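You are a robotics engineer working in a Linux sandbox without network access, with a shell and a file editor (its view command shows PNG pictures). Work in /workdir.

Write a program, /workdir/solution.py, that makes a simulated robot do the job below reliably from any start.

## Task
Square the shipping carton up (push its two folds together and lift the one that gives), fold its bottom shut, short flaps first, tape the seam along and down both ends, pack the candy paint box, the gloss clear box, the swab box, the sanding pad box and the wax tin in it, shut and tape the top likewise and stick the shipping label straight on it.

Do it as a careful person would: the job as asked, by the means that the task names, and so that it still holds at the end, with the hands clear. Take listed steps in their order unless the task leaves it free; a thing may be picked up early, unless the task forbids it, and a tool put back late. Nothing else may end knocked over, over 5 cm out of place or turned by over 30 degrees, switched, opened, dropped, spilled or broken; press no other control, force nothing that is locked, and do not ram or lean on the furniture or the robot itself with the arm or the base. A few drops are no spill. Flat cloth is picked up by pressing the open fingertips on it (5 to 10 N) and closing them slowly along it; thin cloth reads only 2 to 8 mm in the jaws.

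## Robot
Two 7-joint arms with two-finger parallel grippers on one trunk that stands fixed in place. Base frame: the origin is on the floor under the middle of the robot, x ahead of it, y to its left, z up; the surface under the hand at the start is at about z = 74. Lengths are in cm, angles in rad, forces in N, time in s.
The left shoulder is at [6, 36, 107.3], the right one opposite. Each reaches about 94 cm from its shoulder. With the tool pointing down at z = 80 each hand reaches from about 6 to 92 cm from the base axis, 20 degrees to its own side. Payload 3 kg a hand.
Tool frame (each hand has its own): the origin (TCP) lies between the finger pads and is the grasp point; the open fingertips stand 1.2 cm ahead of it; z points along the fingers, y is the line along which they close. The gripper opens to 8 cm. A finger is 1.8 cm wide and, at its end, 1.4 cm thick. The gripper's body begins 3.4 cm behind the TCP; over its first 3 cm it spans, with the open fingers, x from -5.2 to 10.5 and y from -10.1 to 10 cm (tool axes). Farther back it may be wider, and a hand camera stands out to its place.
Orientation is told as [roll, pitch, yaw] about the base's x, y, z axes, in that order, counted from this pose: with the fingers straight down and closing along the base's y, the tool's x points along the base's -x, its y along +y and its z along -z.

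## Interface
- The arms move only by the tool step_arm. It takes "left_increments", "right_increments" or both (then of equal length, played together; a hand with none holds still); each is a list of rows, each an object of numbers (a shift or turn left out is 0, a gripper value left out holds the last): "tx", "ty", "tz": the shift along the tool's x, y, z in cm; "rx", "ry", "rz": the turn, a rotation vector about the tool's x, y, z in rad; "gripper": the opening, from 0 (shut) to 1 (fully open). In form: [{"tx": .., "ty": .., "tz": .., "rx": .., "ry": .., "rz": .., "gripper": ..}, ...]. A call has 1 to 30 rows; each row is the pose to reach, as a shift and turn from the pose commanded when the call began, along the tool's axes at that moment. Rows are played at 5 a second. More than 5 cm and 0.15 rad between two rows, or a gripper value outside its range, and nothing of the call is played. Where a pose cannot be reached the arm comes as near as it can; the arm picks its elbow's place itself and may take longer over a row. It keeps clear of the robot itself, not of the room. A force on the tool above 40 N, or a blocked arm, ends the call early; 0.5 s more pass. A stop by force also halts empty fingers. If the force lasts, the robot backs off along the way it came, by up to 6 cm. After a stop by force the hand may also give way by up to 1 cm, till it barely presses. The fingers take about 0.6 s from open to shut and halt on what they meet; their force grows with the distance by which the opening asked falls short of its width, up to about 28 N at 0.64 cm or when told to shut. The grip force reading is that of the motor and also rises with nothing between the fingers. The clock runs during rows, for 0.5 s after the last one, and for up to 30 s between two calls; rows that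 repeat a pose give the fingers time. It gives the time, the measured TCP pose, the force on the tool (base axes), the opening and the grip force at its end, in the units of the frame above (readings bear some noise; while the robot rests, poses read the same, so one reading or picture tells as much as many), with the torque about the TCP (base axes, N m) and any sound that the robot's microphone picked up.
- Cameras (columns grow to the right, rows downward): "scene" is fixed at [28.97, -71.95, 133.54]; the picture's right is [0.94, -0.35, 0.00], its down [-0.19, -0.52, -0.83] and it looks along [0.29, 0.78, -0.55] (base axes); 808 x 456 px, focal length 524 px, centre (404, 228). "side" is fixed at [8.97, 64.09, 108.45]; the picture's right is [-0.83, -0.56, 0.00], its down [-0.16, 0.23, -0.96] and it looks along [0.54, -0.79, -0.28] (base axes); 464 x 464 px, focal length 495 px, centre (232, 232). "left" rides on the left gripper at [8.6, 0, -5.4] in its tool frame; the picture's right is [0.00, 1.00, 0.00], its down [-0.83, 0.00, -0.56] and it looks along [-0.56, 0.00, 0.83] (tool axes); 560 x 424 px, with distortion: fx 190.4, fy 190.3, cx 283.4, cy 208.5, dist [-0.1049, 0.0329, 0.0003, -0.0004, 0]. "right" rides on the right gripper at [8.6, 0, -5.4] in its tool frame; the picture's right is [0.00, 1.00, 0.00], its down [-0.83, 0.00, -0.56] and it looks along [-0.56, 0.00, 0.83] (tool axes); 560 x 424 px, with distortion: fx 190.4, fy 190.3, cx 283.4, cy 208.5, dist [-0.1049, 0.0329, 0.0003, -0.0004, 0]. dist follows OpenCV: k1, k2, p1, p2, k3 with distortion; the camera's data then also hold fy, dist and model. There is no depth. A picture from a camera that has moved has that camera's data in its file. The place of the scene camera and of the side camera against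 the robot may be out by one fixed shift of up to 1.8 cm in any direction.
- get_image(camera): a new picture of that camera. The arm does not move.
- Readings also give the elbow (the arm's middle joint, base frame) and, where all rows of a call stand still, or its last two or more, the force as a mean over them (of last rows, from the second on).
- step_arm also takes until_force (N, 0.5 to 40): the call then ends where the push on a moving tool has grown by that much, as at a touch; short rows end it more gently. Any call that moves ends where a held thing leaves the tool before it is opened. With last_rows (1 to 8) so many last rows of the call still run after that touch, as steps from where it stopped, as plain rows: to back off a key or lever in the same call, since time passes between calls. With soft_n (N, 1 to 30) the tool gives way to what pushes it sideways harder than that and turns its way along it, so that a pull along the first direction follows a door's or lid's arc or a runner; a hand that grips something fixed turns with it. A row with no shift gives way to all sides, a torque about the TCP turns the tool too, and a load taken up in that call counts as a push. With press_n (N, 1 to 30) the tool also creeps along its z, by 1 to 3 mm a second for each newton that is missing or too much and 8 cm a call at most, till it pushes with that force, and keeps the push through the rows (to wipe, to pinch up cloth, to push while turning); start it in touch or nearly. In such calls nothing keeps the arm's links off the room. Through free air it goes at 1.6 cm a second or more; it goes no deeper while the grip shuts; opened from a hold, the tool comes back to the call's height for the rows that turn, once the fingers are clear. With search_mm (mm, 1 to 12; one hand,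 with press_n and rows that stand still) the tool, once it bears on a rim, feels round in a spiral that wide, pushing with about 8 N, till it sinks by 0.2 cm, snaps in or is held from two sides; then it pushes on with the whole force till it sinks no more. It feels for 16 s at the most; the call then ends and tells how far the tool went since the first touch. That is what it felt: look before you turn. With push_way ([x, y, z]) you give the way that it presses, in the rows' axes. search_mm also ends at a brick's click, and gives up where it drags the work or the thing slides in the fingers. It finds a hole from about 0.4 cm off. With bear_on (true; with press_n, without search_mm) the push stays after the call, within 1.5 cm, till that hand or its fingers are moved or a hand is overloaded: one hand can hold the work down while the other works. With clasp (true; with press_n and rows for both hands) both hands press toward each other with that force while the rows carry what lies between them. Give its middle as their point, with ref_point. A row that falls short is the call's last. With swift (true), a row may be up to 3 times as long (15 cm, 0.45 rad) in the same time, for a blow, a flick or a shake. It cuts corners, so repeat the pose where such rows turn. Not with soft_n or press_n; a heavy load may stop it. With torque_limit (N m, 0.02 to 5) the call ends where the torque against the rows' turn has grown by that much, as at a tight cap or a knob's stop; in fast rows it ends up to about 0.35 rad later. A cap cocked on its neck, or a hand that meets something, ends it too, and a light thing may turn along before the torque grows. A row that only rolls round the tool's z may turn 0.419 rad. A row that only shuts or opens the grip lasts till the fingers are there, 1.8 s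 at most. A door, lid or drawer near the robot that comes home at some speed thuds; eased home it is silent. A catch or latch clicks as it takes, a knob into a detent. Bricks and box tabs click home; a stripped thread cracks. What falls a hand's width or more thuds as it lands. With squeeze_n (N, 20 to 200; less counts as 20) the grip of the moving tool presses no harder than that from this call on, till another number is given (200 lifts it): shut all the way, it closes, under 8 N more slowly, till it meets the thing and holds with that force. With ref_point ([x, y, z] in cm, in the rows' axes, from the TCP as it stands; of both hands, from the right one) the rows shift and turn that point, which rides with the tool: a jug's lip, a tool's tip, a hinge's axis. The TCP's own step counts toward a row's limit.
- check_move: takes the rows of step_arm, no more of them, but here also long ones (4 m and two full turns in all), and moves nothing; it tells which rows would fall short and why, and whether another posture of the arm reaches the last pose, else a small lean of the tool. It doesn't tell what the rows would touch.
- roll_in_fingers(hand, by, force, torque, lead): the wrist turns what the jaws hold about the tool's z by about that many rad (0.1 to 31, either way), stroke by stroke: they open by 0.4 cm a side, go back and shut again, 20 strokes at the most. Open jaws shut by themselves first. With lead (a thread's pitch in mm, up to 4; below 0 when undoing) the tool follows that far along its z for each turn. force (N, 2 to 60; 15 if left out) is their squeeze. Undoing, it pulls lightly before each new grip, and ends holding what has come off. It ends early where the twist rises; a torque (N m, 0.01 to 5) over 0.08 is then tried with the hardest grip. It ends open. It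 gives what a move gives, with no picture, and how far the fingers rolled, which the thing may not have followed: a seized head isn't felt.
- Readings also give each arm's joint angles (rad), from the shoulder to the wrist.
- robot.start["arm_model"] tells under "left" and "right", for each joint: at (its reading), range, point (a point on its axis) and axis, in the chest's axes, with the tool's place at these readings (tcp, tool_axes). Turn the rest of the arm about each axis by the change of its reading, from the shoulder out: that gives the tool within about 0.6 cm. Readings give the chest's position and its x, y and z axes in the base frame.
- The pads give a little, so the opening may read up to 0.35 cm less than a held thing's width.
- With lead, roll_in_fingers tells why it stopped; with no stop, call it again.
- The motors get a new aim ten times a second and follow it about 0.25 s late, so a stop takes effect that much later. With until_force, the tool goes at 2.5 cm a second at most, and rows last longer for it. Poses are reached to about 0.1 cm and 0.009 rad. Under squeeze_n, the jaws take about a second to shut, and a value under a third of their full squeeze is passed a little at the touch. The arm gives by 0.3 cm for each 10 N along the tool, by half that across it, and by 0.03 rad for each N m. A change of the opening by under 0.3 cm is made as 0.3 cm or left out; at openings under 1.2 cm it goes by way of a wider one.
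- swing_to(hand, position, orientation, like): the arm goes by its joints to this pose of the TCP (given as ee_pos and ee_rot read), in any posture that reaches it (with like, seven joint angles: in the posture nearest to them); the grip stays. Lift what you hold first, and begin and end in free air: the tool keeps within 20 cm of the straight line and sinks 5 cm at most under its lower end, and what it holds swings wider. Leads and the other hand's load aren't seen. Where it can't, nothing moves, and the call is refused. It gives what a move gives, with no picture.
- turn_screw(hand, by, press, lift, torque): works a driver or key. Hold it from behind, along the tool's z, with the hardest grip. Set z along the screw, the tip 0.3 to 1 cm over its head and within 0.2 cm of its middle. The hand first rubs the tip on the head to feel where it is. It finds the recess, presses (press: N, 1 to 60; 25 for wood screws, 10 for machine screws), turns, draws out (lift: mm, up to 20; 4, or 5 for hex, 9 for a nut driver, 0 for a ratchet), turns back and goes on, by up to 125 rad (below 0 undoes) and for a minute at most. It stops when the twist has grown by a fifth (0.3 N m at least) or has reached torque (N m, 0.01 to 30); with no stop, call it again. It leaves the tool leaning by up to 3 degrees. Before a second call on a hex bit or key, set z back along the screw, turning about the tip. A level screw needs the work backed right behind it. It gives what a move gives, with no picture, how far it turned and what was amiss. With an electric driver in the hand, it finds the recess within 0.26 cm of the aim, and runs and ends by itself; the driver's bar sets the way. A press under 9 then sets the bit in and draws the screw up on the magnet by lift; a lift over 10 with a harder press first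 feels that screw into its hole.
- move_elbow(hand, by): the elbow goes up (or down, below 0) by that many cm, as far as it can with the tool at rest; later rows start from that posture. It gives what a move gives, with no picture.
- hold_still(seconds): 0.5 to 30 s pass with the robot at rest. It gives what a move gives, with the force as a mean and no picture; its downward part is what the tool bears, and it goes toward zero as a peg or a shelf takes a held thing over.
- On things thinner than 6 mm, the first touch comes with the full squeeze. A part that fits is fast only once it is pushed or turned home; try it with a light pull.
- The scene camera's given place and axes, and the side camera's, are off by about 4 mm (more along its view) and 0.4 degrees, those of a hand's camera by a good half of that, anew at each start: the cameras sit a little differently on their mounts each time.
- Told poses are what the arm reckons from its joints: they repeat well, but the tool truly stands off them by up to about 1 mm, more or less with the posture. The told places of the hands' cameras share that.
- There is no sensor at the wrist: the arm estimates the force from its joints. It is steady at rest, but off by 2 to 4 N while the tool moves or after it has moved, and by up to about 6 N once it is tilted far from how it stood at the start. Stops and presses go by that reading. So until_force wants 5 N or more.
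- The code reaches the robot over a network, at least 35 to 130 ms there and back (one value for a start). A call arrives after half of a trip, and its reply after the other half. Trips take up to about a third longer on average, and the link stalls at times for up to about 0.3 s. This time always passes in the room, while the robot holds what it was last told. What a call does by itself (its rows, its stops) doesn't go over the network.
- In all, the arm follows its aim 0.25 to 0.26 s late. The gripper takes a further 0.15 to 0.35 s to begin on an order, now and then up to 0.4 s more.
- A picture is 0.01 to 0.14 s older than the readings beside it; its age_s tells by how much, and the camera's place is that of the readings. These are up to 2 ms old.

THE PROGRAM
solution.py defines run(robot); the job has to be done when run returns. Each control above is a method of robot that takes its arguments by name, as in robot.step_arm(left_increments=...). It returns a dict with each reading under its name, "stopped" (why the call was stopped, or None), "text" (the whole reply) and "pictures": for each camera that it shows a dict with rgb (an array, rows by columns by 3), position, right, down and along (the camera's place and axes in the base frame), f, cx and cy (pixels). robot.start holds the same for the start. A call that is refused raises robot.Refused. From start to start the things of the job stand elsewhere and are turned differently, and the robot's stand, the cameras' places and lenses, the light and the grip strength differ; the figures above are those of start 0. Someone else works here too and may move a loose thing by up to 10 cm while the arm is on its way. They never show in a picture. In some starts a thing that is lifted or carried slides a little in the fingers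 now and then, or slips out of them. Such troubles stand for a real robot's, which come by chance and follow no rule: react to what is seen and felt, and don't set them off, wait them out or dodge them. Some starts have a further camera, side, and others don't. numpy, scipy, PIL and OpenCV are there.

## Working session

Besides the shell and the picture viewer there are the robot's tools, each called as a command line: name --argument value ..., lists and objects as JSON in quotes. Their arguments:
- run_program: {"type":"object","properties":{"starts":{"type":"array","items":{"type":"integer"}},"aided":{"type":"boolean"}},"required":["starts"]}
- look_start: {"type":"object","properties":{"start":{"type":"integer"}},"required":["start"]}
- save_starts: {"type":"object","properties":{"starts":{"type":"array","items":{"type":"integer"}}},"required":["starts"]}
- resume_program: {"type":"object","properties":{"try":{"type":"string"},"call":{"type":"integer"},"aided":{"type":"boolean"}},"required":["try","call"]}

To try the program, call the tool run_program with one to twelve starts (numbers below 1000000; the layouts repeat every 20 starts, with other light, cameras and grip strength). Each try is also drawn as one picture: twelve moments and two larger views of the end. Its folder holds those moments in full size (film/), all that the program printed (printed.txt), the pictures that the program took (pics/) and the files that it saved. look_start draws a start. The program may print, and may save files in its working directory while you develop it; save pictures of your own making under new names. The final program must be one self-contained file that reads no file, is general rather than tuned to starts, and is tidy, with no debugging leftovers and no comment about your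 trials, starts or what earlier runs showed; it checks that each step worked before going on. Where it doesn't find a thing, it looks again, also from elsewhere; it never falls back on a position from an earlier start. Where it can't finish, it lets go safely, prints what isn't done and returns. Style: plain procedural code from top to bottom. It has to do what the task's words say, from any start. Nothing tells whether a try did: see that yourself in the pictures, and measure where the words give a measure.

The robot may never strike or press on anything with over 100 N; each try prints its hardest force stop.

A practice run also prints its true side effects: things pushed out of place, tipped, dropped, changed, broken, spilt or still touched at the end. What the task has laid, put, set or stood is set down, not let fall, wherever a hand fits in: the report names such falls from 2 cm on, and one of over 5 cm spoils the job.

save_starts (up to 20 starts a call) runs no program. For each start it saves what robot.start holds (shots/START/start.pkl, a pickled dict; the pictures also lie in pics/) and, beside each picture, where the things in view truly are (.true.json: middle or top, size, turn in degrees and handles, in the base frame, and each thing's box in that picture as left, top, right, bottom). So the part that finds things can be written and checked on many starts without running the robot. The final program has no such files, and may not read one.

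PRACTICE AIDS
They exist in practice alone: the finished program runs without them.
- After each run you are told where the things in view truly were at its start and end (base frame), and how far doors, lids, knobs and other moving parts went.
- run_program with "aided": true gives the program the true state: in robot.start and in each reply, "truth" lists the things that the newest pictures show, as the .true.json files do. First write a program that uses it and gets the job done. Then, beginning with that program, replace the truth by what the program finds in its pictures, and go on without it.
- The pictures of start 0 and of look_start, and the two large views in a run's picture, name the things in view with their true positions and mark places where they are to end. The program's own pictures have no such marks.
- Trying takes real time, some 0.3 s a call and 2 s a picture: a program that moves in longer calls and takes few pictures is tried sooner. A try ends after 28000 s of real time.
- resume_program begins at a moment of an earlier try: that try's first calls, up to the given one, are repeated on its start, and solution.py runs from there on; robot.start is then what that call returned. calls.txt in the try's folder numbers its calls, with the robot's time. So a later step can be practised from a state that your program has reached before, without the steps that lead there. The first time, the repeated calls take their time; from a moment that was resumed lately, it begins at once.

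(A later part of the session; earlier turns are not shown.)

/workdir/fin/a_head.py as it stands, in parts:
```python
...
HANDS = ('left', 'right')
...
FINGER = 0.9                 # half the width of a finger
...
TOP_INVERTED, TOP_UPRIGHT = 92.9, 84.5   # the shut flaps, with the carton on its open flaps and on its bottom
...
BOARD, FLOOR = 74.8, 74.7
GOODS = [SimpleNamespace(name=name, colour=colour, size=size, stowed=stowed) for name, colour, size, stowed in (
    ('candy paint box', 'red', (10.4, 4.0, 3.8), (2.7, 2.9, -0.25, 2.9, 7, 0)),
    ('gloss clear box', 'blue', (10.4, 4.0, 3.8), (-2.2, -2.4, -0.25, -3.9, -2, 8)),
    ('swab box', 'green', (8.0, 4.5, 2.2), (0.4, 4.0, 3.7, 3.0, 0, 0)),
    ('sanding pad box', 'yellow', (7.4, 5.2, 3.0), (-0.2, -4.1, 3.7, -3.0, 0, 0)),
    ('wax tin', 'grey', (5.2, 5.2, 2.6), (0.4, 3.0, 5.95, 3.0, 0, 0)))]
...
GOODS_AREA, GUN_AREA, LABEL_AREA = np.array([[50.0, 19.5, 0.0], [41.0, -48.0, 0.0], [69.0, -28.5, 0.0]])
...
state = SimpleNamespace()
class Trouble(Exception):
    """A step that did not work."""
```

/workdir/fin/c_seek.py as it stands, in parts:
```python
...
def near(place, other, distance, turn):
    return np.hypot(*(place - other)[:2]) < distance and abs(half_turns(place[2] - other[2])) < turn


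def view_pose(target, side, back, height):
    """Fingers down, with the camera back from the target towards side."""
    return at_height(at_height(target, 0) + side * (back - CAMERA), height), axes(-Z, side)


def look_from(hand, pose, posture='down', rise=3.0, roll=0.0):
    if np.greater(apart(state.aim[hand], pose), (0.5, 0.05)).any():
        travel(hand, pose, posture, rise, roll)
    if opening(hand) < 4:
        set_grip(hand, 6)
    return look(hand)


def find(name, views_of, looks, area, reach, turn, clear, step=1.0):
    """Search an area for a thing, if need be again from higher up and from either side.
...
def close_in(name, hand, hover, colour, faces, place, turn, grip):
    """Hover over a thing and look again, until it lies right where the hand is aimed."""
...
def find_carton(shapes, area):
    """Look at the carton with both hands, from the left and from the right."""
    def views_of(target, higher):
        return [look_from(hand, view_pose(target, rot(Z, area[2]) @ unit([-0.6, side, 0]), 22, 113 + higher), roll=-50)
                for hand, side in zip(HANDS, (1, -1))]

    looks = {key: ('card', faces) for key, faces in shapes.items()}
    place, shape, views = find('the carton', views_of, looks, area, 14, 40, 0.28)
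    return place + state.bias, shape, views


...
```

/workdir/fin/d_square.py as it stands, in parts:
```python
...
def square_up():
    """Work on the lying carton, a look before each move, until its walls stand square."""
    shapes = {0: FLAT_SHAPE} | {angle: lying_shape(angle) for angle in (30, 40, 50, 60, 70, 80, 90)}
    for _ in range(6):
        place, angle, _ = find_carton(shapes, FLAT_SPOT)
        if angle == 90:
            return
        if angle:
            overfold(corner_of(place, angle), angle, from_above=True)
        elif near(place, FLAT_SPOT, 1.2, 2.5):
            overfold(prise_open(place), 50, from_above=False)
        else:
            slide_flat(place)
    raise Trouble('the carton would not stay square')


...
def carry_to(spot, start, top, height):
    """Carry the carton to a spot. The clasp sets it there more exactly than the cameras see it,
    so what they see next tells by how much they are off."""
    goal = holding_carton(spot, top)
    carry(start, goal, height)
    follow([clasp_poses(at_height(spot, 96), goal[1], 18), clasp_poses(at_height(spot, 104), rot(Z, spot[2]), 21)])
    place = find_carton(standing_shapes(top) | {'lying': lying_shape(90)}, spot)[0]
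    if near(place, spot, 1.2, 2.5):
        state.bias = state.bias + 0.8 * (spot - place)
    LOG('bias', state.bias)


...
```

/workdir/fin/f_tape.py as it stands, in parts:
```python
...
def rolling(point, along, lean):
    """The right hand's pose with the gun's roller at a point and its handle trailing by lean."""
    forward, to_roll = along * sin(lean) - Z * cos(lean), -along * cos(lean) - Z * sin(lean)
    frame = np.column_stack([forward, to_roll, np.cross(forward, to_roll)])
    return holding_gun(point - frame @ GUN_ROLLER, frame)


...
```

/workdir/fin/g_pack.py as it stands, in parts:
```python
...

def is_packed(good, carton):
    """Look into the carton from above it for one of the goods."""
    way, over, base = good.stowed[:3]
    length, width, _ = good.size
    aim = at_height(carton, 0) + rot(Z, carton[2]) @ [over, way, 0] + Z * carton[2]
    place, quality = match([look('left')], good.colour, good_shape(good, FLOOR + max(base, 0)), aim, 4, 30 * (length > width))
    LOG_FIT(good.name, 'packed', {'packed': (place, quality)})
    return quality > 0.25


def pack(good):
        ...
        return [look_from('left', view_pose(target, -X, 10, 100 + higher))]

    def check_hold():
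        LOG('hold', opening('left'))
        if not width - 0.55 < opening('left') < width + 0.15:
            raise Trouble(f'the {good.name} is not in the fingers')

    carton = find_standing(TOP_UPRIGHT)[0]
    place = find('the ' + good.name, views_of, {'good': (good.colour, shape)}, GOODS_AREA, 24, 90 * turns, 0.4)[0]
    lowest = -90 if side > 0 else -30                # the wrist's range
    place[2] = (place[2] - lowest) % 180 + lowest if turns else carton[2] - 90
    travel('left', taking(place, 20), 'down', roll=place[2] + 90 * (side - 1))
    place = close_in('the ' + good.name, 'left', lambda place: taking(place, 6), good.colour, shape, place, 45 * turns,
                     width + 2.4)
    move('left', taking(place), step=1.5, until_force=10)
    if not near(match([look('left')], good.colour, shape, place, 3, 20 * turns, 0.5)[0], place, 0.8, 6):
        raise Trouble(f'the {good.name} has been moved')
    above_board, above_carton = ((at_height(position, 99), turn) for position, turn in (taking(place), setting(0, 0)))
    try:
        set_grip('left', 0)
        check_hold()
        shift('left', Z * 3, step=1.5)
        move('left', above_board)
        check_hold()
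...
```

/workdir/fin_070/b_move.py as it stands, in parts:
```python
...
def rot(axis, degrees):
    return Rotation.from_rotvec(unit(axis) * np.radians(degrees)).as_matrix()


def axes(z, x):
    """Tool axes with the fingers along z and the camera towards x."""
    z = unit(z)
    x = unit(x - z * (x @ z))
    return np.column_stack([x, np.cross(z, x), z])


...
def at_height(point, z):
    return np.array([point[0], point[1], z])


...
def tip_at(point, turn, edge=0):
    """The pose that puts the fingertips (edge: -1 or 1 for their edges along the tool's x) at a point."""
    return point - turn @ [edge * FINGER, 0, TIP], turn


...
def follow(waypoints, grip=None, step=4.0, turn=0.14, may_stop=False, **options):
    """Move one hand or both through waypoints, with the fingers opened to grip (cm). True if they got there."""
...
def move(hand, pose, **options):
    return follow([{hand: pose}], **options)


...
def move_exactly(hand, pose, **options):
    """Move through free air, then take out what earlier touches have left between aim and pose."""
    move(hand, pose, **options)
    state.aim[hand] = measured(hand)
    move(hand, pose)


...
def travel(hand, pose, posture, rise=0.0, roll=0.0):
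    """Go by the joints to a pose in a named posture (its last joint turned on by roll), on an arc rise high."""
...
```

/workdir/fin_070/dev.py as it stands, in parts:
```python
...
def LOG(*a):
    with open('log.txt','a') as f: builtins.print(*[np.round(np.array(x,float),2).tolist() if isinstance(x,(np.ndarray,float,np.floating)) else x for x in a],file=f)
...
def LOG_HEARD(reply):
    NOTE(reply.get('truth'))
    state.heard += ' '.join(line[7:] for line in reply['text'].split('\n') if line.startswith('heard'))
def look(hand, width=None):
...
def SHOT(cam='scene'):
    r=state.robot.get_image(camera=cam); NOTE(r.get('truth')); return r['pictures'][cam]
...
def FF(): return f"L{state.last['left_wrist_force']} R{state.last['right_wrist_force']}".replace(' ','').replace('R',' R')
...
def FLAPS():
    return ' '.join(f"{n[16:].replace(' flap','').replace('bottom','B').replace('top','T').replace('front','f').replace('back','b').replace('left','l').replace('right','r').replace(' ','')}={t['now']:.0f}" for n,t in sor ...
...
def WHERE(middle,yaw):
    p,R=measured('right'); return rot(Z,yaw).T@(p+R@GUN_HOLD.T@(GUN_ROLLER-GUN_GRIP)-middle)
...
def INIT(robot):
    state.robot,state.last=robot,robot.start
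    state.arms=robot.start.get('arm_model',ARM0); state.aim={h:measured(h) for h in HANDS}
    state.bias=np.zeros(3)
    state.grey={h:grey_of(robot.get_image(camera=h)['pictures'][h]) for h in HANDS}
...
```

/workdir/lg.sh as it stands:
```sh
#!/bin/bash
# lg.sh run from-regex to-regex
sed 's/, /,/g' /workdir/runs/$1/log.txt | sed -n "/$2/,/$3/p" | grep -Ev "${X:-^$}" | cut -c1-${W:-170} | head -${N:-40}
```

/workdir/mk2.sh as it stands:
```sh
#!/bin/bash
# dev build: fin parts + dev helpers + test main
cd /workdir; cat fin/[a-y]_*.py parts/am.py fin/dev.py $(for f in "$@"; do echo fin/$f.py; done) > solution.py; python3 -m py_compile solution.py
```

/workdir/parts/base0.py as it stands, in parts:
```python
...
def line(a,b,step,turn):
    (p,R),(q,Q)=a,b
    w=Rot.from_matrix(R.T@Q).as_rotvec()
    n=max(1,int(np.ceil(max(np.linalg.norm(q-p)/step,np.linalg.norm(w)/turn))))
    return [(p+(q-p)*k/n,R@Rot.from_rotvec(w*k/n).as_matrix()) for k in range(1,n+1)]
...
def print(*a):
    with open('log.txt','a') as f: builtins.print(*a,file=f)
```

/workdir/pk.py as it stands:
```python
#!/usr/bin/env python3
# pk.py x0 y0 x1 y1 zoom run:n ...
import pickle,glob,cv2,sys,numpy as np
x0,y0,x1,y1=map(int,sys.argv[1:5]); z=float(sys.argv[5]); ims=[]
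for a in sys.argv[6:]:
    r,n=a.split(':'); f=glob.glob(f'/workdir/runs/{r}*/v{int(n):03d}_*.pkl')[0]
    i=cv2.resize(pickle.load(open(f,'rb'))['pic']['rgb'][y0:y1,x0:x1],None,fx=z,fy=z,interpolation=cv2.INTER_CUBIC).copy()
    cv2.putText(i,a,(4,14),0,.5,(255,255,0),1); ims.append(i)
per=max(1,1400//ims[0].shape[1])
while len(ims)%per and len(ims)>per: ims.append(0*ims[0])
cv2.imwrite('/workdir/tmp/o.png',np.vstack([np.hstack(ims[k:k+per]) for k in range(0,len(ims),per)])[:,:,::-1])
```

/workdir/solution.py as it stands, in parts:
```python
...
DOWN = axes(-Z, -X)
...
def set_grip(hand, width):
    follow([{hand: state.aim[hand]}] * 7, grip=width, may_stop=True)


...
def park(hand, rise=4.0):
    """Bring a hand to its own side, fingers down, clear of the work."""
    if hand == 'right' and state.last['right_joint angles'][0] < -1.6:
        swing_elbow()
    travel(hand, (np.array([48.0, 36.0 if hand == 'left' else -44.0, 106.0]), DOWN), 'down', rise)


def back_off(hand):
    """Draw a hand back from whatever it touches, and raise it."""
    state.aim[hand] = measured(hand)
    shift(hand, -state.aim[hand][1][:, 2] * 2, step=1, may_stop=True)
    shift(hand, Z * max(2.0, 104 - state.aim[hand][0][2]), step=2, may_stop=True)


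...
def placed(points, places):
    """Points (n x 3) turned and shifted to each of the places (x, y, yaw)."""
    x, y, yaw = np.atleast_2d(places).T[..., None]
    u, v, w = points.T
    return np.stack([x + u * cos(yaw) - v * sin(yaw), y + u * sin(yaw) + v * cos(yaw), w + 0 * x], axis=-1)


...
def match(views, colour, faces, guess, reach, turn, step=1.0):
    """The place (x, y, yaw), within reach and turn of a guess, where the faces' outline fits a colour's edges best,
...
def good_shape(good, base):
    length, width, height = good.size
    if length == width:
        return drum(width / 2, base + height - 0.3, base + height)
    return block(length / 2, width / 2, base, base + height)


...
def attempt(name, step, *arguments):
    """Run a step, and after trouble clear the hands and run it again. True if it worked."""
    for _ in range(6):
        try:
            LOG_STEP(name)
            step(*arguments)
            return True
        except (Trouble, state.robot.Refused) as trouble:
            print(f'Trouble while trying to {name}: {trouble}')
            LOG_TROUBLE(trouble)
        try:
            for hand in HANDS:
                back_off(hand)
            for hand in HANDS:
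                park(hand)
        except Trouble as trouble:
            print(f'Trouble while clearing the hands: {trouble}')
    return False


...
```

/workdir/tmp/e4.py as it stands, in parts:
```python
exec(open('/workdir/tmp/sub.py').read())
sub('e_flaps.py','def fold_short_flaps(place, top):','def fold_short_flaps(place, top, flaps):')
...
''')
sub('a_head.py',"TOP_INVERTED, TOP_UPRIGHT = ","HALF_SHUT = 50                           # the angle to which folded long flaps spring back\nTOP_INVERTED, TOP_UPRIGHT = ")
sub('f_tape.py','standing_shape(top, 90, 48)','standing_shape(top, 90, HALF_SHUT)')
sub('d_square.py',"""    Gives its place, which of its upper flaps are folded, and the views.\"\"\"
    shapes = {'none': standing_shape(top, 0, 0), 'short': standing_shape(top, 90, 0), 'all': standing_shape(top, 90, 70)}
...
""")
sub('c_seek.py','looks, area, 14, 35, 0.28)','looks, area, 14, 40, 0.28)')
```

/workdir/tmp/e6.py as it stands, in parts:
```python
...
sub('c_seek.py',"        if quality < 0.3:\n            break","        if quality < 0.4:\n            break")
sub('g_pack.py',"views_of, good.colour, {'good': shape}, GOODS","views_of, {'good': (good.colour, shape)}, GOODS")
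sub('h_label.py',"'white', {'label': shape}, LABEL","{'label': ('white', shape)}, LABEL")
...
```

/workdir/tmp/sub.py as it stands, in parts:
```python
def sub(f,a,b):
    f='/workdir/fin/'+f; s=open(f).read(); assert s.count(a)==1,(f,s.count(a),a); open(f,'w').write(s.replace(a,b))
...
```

View /workdir/tmp/o.png

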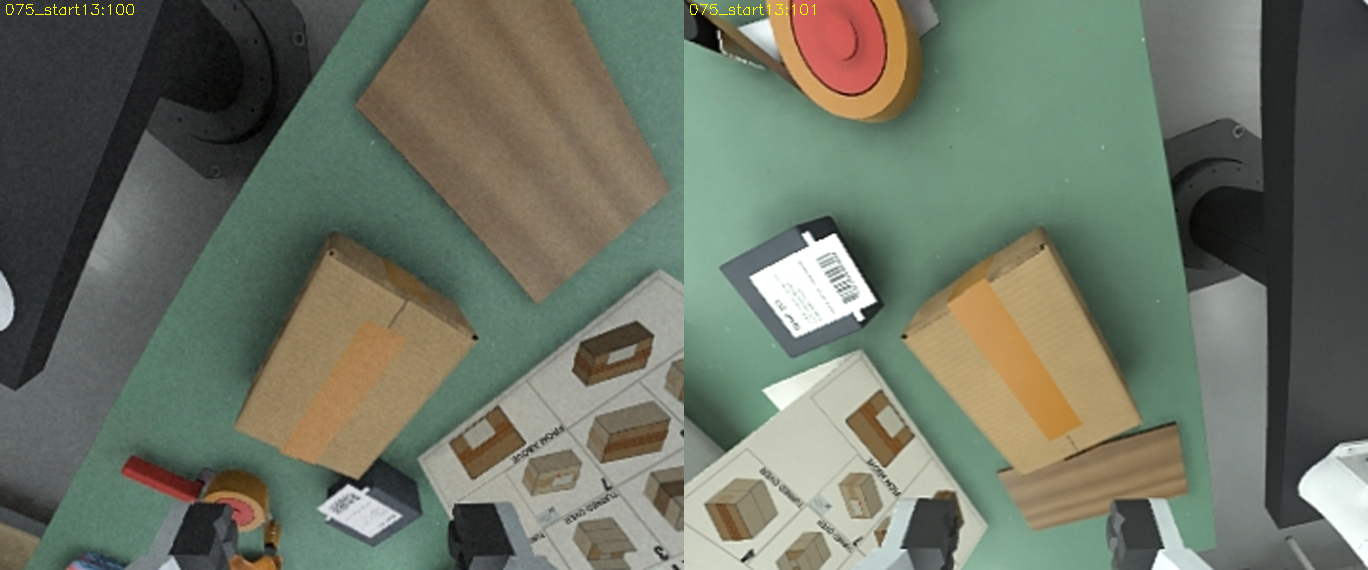

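```bash
cd /workdir; python3 - <<'E'
import glob,re
for r in sorted(glob.glob('runs/07[45]_*')):
    L=[l for l in open(r+'/log.txt') if l.startswith(' roll')]
    for k in range(0,len(L),8):
        out=[]
        for l in L[k:k+8]:
            v=[float(x) for x in re.findall(r'-?\d+\.\d+',l)]
            out.append((v,l.count('snap')))
        if len(out)==8: print(r[9:],'press %.1f'%out[1][0][3],'h',[o[0][2] for o in out[1:6]],'wall',out[0][0][1],out[6][0][1],out[7][0][1],'snaps',''.join(str(o[1]) for o in out))
E
```

```text
start1 press 9.6 h [0.8, 0.8, 0.8, 0.8, 0.8] wall -12.9 12.5 13.0 snaps 00000001
start1 press 8.5 h [0.8, 0.8, 0.8, 0.8, 0.8] wall -13.0 12.7 13.3 snaps 00000001
start10 press 9.9 h [0.6, 0.6, 0.6, 0.6, 0.7] wall -12.5 12.8 13.4 snaps 00000000
start10 press 8.8 h [0.6, 0.6, 0.6, 0.6, 0.7] wall -12.8 12.9 13.5 snaps 00000000
start3 press 9.0 h [1.2, 1.2, 1.2, 1.1, 1.0] wall -12.9 12.7 13.2 snaps 00000001
start3 press 9.6 h [1.0, 1.1, 1.1, 1.0, 1.0] wall -12.8 12.9 13.5 snaps 00000011
start8 press 8.1 h [1.0, 0.9, 0.9, 0.9, 0.9] wall -13.5 11.9 12.4 snaps 00000001
start8 press 7.6 h [1.0, 0.9, 0.9, 0.9, 0.9] wall -13.1 13.1 13.6 snaps 00000001
start9 press 8.5 h [0.9, 0.9, 1.0, 1.0, 1.0] wall -12.5 12.6 13.4 snaps 00000001
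start9 press 7.6 h [0.9, 1.1, 1.1, 1.1, 1.0] wall -12.5 12.8 13.3 snaps 00000011
start11 press 9.4 h [0.9, 0.9, 0.9, 0.8, 0.9] wall -13.3 12.5 13.0 snaps 00000000
start12 press 9.2 h [1.0, 1.0, 1.0, 1.0, 0.9] wall -13.2 12.3 12.7 snaps 00000001
start12 press 9.0 h [1.1, 1.0, 1.1, 1.0, 0.9] wall -13.0 13.2 13.5 snaps 00000001
start13 press 9.7 h [1.0, 1.1, 1.1, 1.1, 1.1] wall -12.0 12.5 13.0 snaps 00000001
start13 press 7.8 h [1.2, 1.2, 1.2, 1.1, 1.1] wall -12.0 13.0 13.6 snaps 00000021
start13 press 9.7 h [0.7, 0.8, 0.8, 0.8, 0.8] wall -12.7 12.4 13.4 snaps 00000011
start14 press 12.0 h [0.8, 0.9, 0.9, 0.9, 0.8] wall -13.1 12.2 13.0 snaps 00000000
start14 press 13.6 h [0.7, 0.7, 0.8, 0.8, 0.8] wall -12.3 12.7 13.5 snaps 00000001
start15 press 10.5 h [0.8, 0.8, 0.8, 0.8, 0.8] wall -12.6 12.3 13.1 snaps 00000001
start15 press 9.6 h [0.8, 0.9, 0.8, 0.8, 0.9] wall -12.5 12.9 13.6 snaps 00000001
start16 press 3.4 h [0.8, 0.7, 0.7, 0.8, 0.8] wall -12.7 12.7 13.3 snaps 00000001
start16 press 4.9 h [0.8, 0.8, 0.8, 0.7, 0.7] wall -12.7 13.2 13.8 snaps 00000001
start6 press 10.7 h [0.9, 1.0, 1.0, 1.0, 1.0] wall -13.0 12.2 12.5 snaps 00000001
start6 press 10.3 h [1.0, 1.1, 1.1, 1.1, 1.1] wall -12.4 13.1 13.7 snaps 00000011
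start7 press 8.6 h [1.2, 1.1, 1.1, 1.1, 1.1] wall -13.2 13.0 13.4 snaps 00000001
start7 press 9.5 h [1.2, 1.2, 1.1, 1.1, 1.1] wall -13.2 13.3 13.8 snaps 00000001
```

```bash
cd /workdir; for r in 074_start3 074_start9 075_start6 075_start13 074_start1; do grep -n -B3 "## stick" runs/$r/log.txt | grep " v" | cut -c1-30; ls runs/$r/*tapetop*left* | tail -1; done; head -3 runs/075_start13/calls.txt; ls runs/075_start13 | grep -v pkl; ls runs/075_start13/film
```

```text
130- v87 the tape gun ('hub up
131- v89 the carton all [50.8,
runs/074_start3/v088_tapetop_left.pkl
128- v86 the tape gun ('hub up
129- v88 the carton all [51.2,
runs/074_start9/v087_tapetop_left.pkl
135- v95 the tape gun ('hub up
136- v97 the carton (90, 90) [
runs/075_start6/v096_tapetop_left.pkl
173- v111 the tape gun ('hub u
174- v113 the carton (90, 90) 
runs/075_start13/v112_tapetop_left.pkl
128- v86 the tape gun ('hub up
129- v88 the carton all [50.9,
runs/074_start1/v087_tapetop_left.pkl
1 1.1 s swing_to
2 2.4 s swing_to
3 3.2 s step_arm
calls.txt
film
film.png
log.txt
pics
printed.txt
solution.py
00_0s.png
01_76s.png
02_112s.png
03_191s.png
04_313s.png
05_431s.png
06_664s.png
07_863s.png
08_1072s.png
09_1322s.png
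10_1537s.png
11_1599s.png
```

```bash
cd /workdir; ./pk.py 190 100 370 260 2.5 074_start3:88 074_start9:87 075_start6:96 075_start13:100 075_start13:112 074_start1:87; grep -n "" runs/075_start13/calls.txt | awk -F: '{print $2}' | awk '$2>1095 && $2<1190' | awk '{printf "%s@%s%s ", $1,$2,substr($4,1,2)}'
```

```text
492@1096.6sw 493@1098.5sw 494@1100.3sw 495@1100.4ge 496@1101.7st 497@1102.7st 498@1103.5st 499@1107.5st 500@1108.3st 501@1109.1st 502@1111.3st 503@1112.1st 504@1114.2st 505@1115.0st 506@1119.9st 507@1121.1st 508@1122.3st 509@1125.3st 510@1127.1st 511@1129.0st 512@1130.8st 513@1132.6st 514@1133.4st 515@1134.3st 516@1136.6st 517@1137.4st 518@1139.4st 519@1140.2st 520@1141.8sw 521@1144.1sw 522@1145.7st 523@1147.3st 524@1151.1st 525@1151.9st 526@1152.9st 527@1155.9st 528@1156.7st 529@1159.5st 530@1160.5st 531@1161.3st 532@1162.3st 533@1164.5st 534@1166.1sw 535@1167.7sw 536@1169.4sw 537@1171.0sw 538@1176.6st 539@1176.7ge 540@1178.5sw 541@1180.3sw 542@1182.0sw 543@1183.8sw 544@1185.7sw 
```

View /workdir/tmp/o.png

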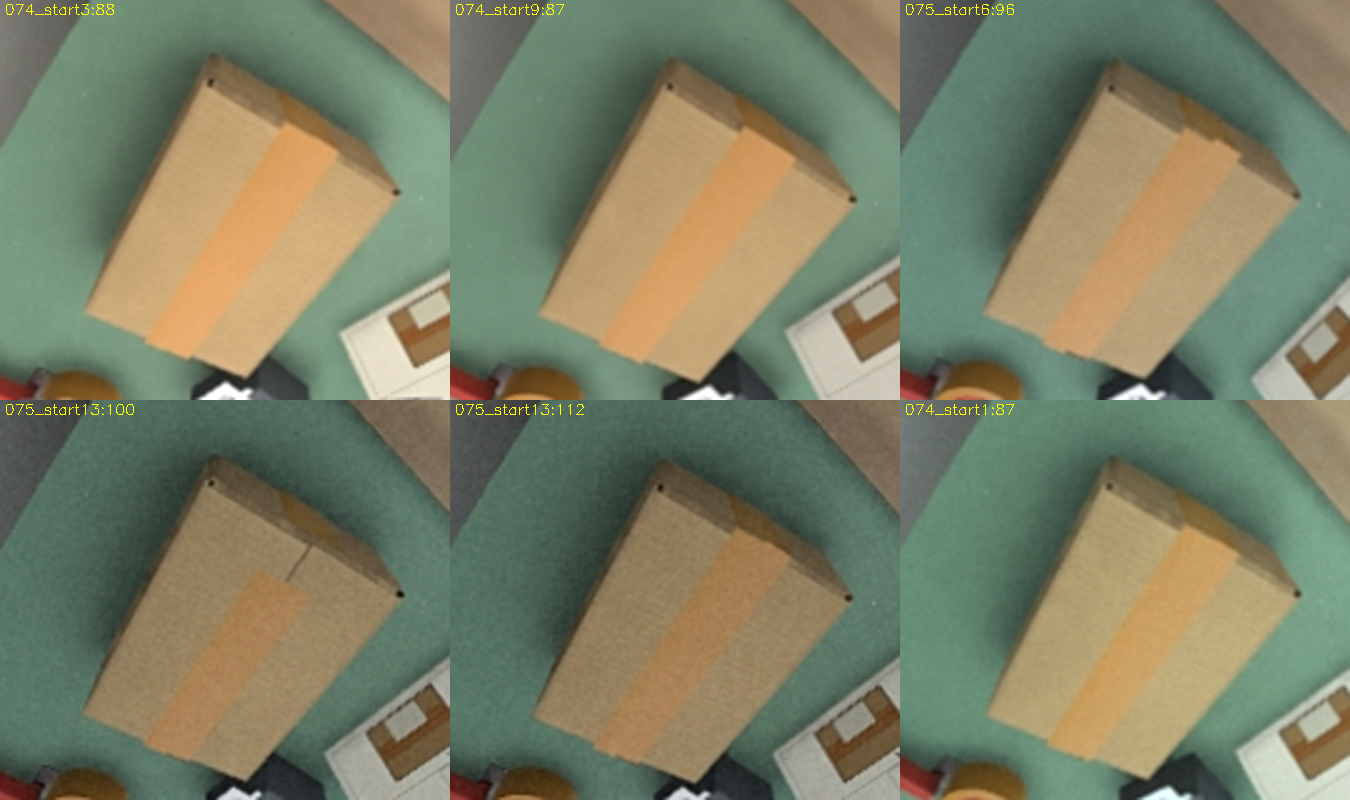

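```bash
cd /workdir; X="^$" N=4 ./lg.sh 075_start13 "## tape the top" "held"; ls runs/075_start13/pics | head -5; cat > fin/t2.py <<'E'
def main(robot):
    INIT(robot)
    place=np.array(PLACE); top=TOP_UPRIGHT
    middle, (across, along, _) = at_height(place, top), rot(Z, place[2]).T
    def gun(way, height, lean): return rolling(middle + along * way + Z * height, along, lean)
    def S(tag):
        cv2.imwrite(f's_{tag}.png',SHOT('side' if 'side' in CAMS else 'scene')['rgb'][:,:,::-1]); LOG(tag,np.round(WHERE(middle,place[2]),1),FF(),state.heard,FLAPS()); state.heard=''
    S('0')
    for k,spot in enumerate(((11.5, 2.6, -45), (14.1, 1.6, -60), (14.4, -0.9, -72))):
        move_exactly('right', gun(*spot), step=1, turn=0.1); S(f'h{k}')
    holding, corner = axes(-Z - across / 2, across), middle + along * 9 + across * 6
    travel('left', tip_at(corner + across * 10 + along * 6 + Z * 8, holding), 'over gun')
    move('left', tip_at(corner + Z * 2, holding), grip=0)
    move('left', tip_at(corner - Z * 0.5, holding), step=0.5); S('held')
    start,end=(14.4, -0.9, -72), (14.4, -4.6, -72)
    state.aim['right']=gun(*start)
    follow([{'right': gun(*spot)} for spot in [start]*10+list(np.linspace(start,end,7)[1:])], press_n=9.1, push_way=(gun(*start)[1].T @ -along).tolist()); S('wall')
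E
python3 - <<'E'
import re
L=open('/workdir/runs/075_start13/log.txt').read().split('## tape the top')[1].split('\n')
print(L[1]); print([l for l in open('/workdir/runs/075_start13/log.txt') if l.startswith('bias')])
E
```

```text
## tape the top 1036.0 call  
 v91 the carton (90,90) [50.4,-10.2,10.2] q .23 .25 .29 .45 .47 err [-0.2,-0.1,0.1] [89.1] bT=48 fT=47 lB=90 lT=89 rT=91
 hover [0.06,0.28,0.24] 0.58
held L[0.3,-1.4,20.1] R[0.9,-0.4,0.6]
000_left.json
000_left.png
000_right.json
000_right.png
000_scene.json
 v91 the carton (90, 90) [50.4,-10.2,10.2] q .23 .25 .29 .45 .47 err [-0.2,-0.1,0.1] [89.1] bT=48 fT=47 lB=90 lT=89 rT=91
['bias [0.02, 0.15, 0.28]\n', 'bias [0.11, 0.03, 0.34]\n', 'bias [0.05, -0.02, 0.54]\n']
```

```bash
cd /workdir; ls runs/075_start13/pics | head -9 | tr '\n' ' '; sed -i "1i PLACE=[50.51,-10.17,10.54]; CAMS=['side'] if False else []" fin/t2.py; ./mk2.sh t2
```

```text
000_left.json 000_left.png 000_right.json 000_right.png 000_scene.json 000_scene.png 000_side.json 000_side.png 018_left.json 
```

resume_program --try "075_start13" --call 513 --aided true

```text
start 13: the program ran to its end; ended at 1118 s after 7 calls; force stops 3, the hardest at 44 N; side effects: pk carton left top is still touched; picture: runs/076_start13/film.png
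truly, at the start (base frame, cm): shipping carton middle [48.1, -6.5, 74.2], turned -90.0 degrees; candy paint box middle [40.6, 25.0, 76.7], turned 0.0 degrees; shipping carton inside top [43.6, -6.5, 82.8], turned -90.0 degrees; gloss clear box middle [56.6, 25.0, 76.7], turned 0.0 degrees; swab box middle [39.1, 15.0, 75.9], turned 0.0 degrees; sanding pad box middle [50.4, 15.0, 76.3], turned 0.0 degrees; wax tin middle [60.8, 15.0, 76.1], turned -90.0 degrees; shipping label middle [69.0, -28.0, 81.5], turned -90.0 degrees; shipping carton back wall middle [48.1, -23.5, 75.2], turned to 178.0 degrees (shut 90.0, open 0.0); shipping carton back top flap middle [57.5, -23.5, 75.2], turned to 0.0 degrees (shut 90.0, open 0.0); shipping carton front top flap middle [57.5, -6.5, 74.2], turned to 0.0 degrees (shut 90.0, open 0.0); shipping carton left wall middle [48.1, -3.0, 74.9], turned to 2.0 degrees (shut 90.0, open 0.0); shipping carton left top flap middle [57.1, -3.0, 74.9], turned to 0.0 degrees (shut 90.0, open 0.0); shipping carton back bottom flap middle [38.7, -23.5, 75.2], turned to 0.0 degrees (shut 90.0, open 0.0); shipping carton front bottom flap middle [38.7, -6.5, 74.2], turned to 0.0 degrees (shut 90.0, open 0.0); shipping carton left bottom flap middle [39.1, -3.0, 74.9], turned to 0.0 degrees (shut 90.0, open 0.0)
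truly, at the end (base frame, cm): shipping carton middle [49.1, 14.9, 80.6], turned -46.0 degrees; candy paint box middle [41.1, 5.8, 77.2], turned 92.0 degrees; shipping carton inside top [42.9, 9.2, 75.6], turned -46.0 degrees; gloss clear box middle [55.9, 25.4, 76.7], turned 3.0 degrees; swab box middle [54.7, -5.6, 75.1], turned -7.0 degrees; sanding pad box middle [45.1, -11.2, 75.5], turned 9.0 degrees; wax tin middle [51.2, -9.5, 76.4], turned 0.0 degrees; shipping label middle [69.0, -28.0, 81.5], turned -90.0 degrees; shipping carton front top flap middle [48.5, 13.8, 89.8], turned to 10.1 degrees (shut 90.0, open 0.0); shipping carton left top flap middle [34.0, 17.3, 89.5], turned to -0.5 degrees (shut 90.0, open 0.0); shipping carton back top flap middle [36.0, 2.6, 89.0], turned to -1.1 degrees (shut 90.0, open 0.0); shipping carton left wall middle [34.2, 17.8, 80.6], turned to 92.1 degrees (shut 90.0, open 0.0); shipping carton right top flap middle [51.0, -0.2, 88.6], turned to 0.2 degrees (shut 90.0, open 0.0); shipping carton front bottom flap middle [46.1, 12.2, 75.2], turned to 89.6 degrees (shut 90.0, open 0.0); shipping carton left bottom flap middle [37.1, 14.9, 75.7], turned to 89.7 degrees (shut 90.0, open 0.0); goods board middle [49.6, 19.5, 74.4], turned -90.0 degrees
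truly, parts that move: shipping carton back wall turns from 90 (shut) to 0 (open) degrees: 178 at the start, 45 to 178 on the way, 87.9 at the end; shipping carton back top flap turns from 90 (shut) to 0 (open) degrees: 0 at the start, -1.3 to 1.7 on the way, -1.1 at the end; shipping carton front top flap turns from 90 (shut) to 0 (open) degrees: 0 at the start, -5.2 to 36.4 on the way, 10.1 at the end; shipping carton left wall turns from 90 (shut) to 0 (open) degrees: 2 at the start, 2 to 135 on the way, 92.1 at the end; shipping carton left top flap turns from 90 (shut) to 0 (open) degrees: 0 at the start, -1 to 1.8 on the way, -0.5 at the end; shipping carton back bottom flap turns from 90 (shut) to 0 (open) degrees: 0 at the start, 0 to 90.3 on the way, 89.1 at the end; shipping carton front bottom flap turns from 90 (shut) to 0 (open) degrees: 0 at the start, 0 to 90.3 on the way, 89.6 at the end; shipping carton left bottom flap turns from 90 (shut) to 0 (open) degrees: 0 at the start, 0 to 148.1 on the way, 89.7 at the end
```

```bash
cd /workdir; cat > tmp/e1.py <<'E'
exec(open('/workdir/tmp/sub.py').read())
sub('a_head.py',"(0.4, 4.0, 3.7, 3.0, 0, 0)","(0.4, 4.2, 3.7, 3.0, 0, 0)")
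sub('a_head.py',"(-0.2, -4.1, 3.7, -3.0, 0, 0)","(-0.2, -4.45, 3.7, -3.0, 0, 0)")
sub('c_seek.py',"14, 40, 0.28)","14, 40, 0.25)")
sub('d_square.py',"near(place, spot, 1.2, 2.5):\n        state.bias","near(place, spot, 1.2, 4):\n        state.bias")
sub('d_square.py',"    for _ in range(6):\n        place, angle, _","    for hand in HANDS:\n        park(hand)\n    for _ in range(6):\n        place, angle, _")
sub('g_pack.py',"def is_packed(good, carton):",'''def board_views(target, higher):
    return [look_from('left', view_pose(target, -X, 10, 100 + higher))]


def make_room(good):
    """Take one of the goods where the fingers fit between it and the others, and set it down clear of them."""
    length, width, height = good.size
    views = board_views(GOODS_AREA, 0)
    (_, place), *others = [(other, match(views, other.colour, good_shape(other, BOARD), GOODS_AREA, 24, 90)[0])
                           for other in GOODS[GOODS.index(good):]]

    def freest(places, half_x, half_y, favourite):
        """The place nearest to a favourite one at which a rectangle stays clear of the other goods."""
        points = placed(np.mgrid[-half_x:half_x:9j, -half_y:half_y:9j, 0:1].reshape(3, -1).T, places)
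        gaps = np.array([np.abs((points - at_height(at, 0)) @ rot(Z, at[2])) - np.divide(other.size, 2) for other, at in others])
        room = gaps[..., :2].max(axis=3).min(axis=(0, 2))
        return places[np.argmax(np.minimum(room, 0.4) - 0.02 * np.linalg.norm(places - favourite, axis=1))]

    def taking(place, above):
        return at_height(place + grasp, BOARD + height - 0.5 + above), rot(Z, place[2]) @ DOWN

    slides = np.outer(np.linspace(-1, 1, 17) * (length / 2 - FINGER), rot(Z, place[2]) @ X)
    grasp = freest(place + slides, FINGER, width / 2 + 1.9, place) - place
    middle = at_height(GOODS_AREA, place[2])
    spot = freest(middle + np.mgrid[-9:10, -5:6, 0:1].reshape(3, -1).T, length / 2, width / 2 + 2.6, middle)
    LOG('room', place, grasp, spot)
    travel('left', taking(place, 20), 'down', roll=place[2])
    place = close_in('the ' + good.name, 'left', lambda place: taking(place, 6), good.colour, good_shape(good, BOARD),
                     place, 45, width + 1)
    move('left', taking(place, 0), step=1, until_force=10)
    set_grip('left', 0)
    follow([{'left': taking(place, 4.5)}, {'left': taking(spot, 4.5)}], step=1.5, may_stop=True)
    move('left', taking(spot, 0), step=0.8, until_force=8, may_stop=True)
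    set_grip('left', width + 1)


def is_packed(good, carton):''')
sub('g_pack.py','''    def views_of(target, higher):
        return [look_from('left', view_pose(target, -X, 10, 100 + higher))]

''','')
sub('g_pack.py',"find('the ' + good.name, views_of,","find('the ' + good.name, board_views,")
sub('g_pack.py','''    move('left', taking(place), step=1.5, until_force=10)
    if not near(''','''    if not move('left', taking(place), step=1.5, until_force=10, may_stop=True):
        back_off('left')
        if good is not GOODS[-1]:
            make_room(good)
        raise Trouble(f'the fingers did not fit beside the {good.name}')
    if not near(''')
sub('dev.py',"    state.heard += ' '.join","    if 'snap' in reply['text'] and 'tape' in state.tag: LOG('SNAP',[l for l in reply['text'].split('\\n') if 'snap' in l][0][:100],[f.line[:60] for f in traceback.extract_stack() if f.name=='run_tape'],np.round(WHERE(np.array([51,-10,TOP_UPRIGHT if 'top' in state.tag else TOP_INVERTED]),10),1),FF())\n    state.heard += ' '.join")
E
python3 tmp/e1.py; ./mk2.sh; grep -c . solution.py
```

```text
1251
```

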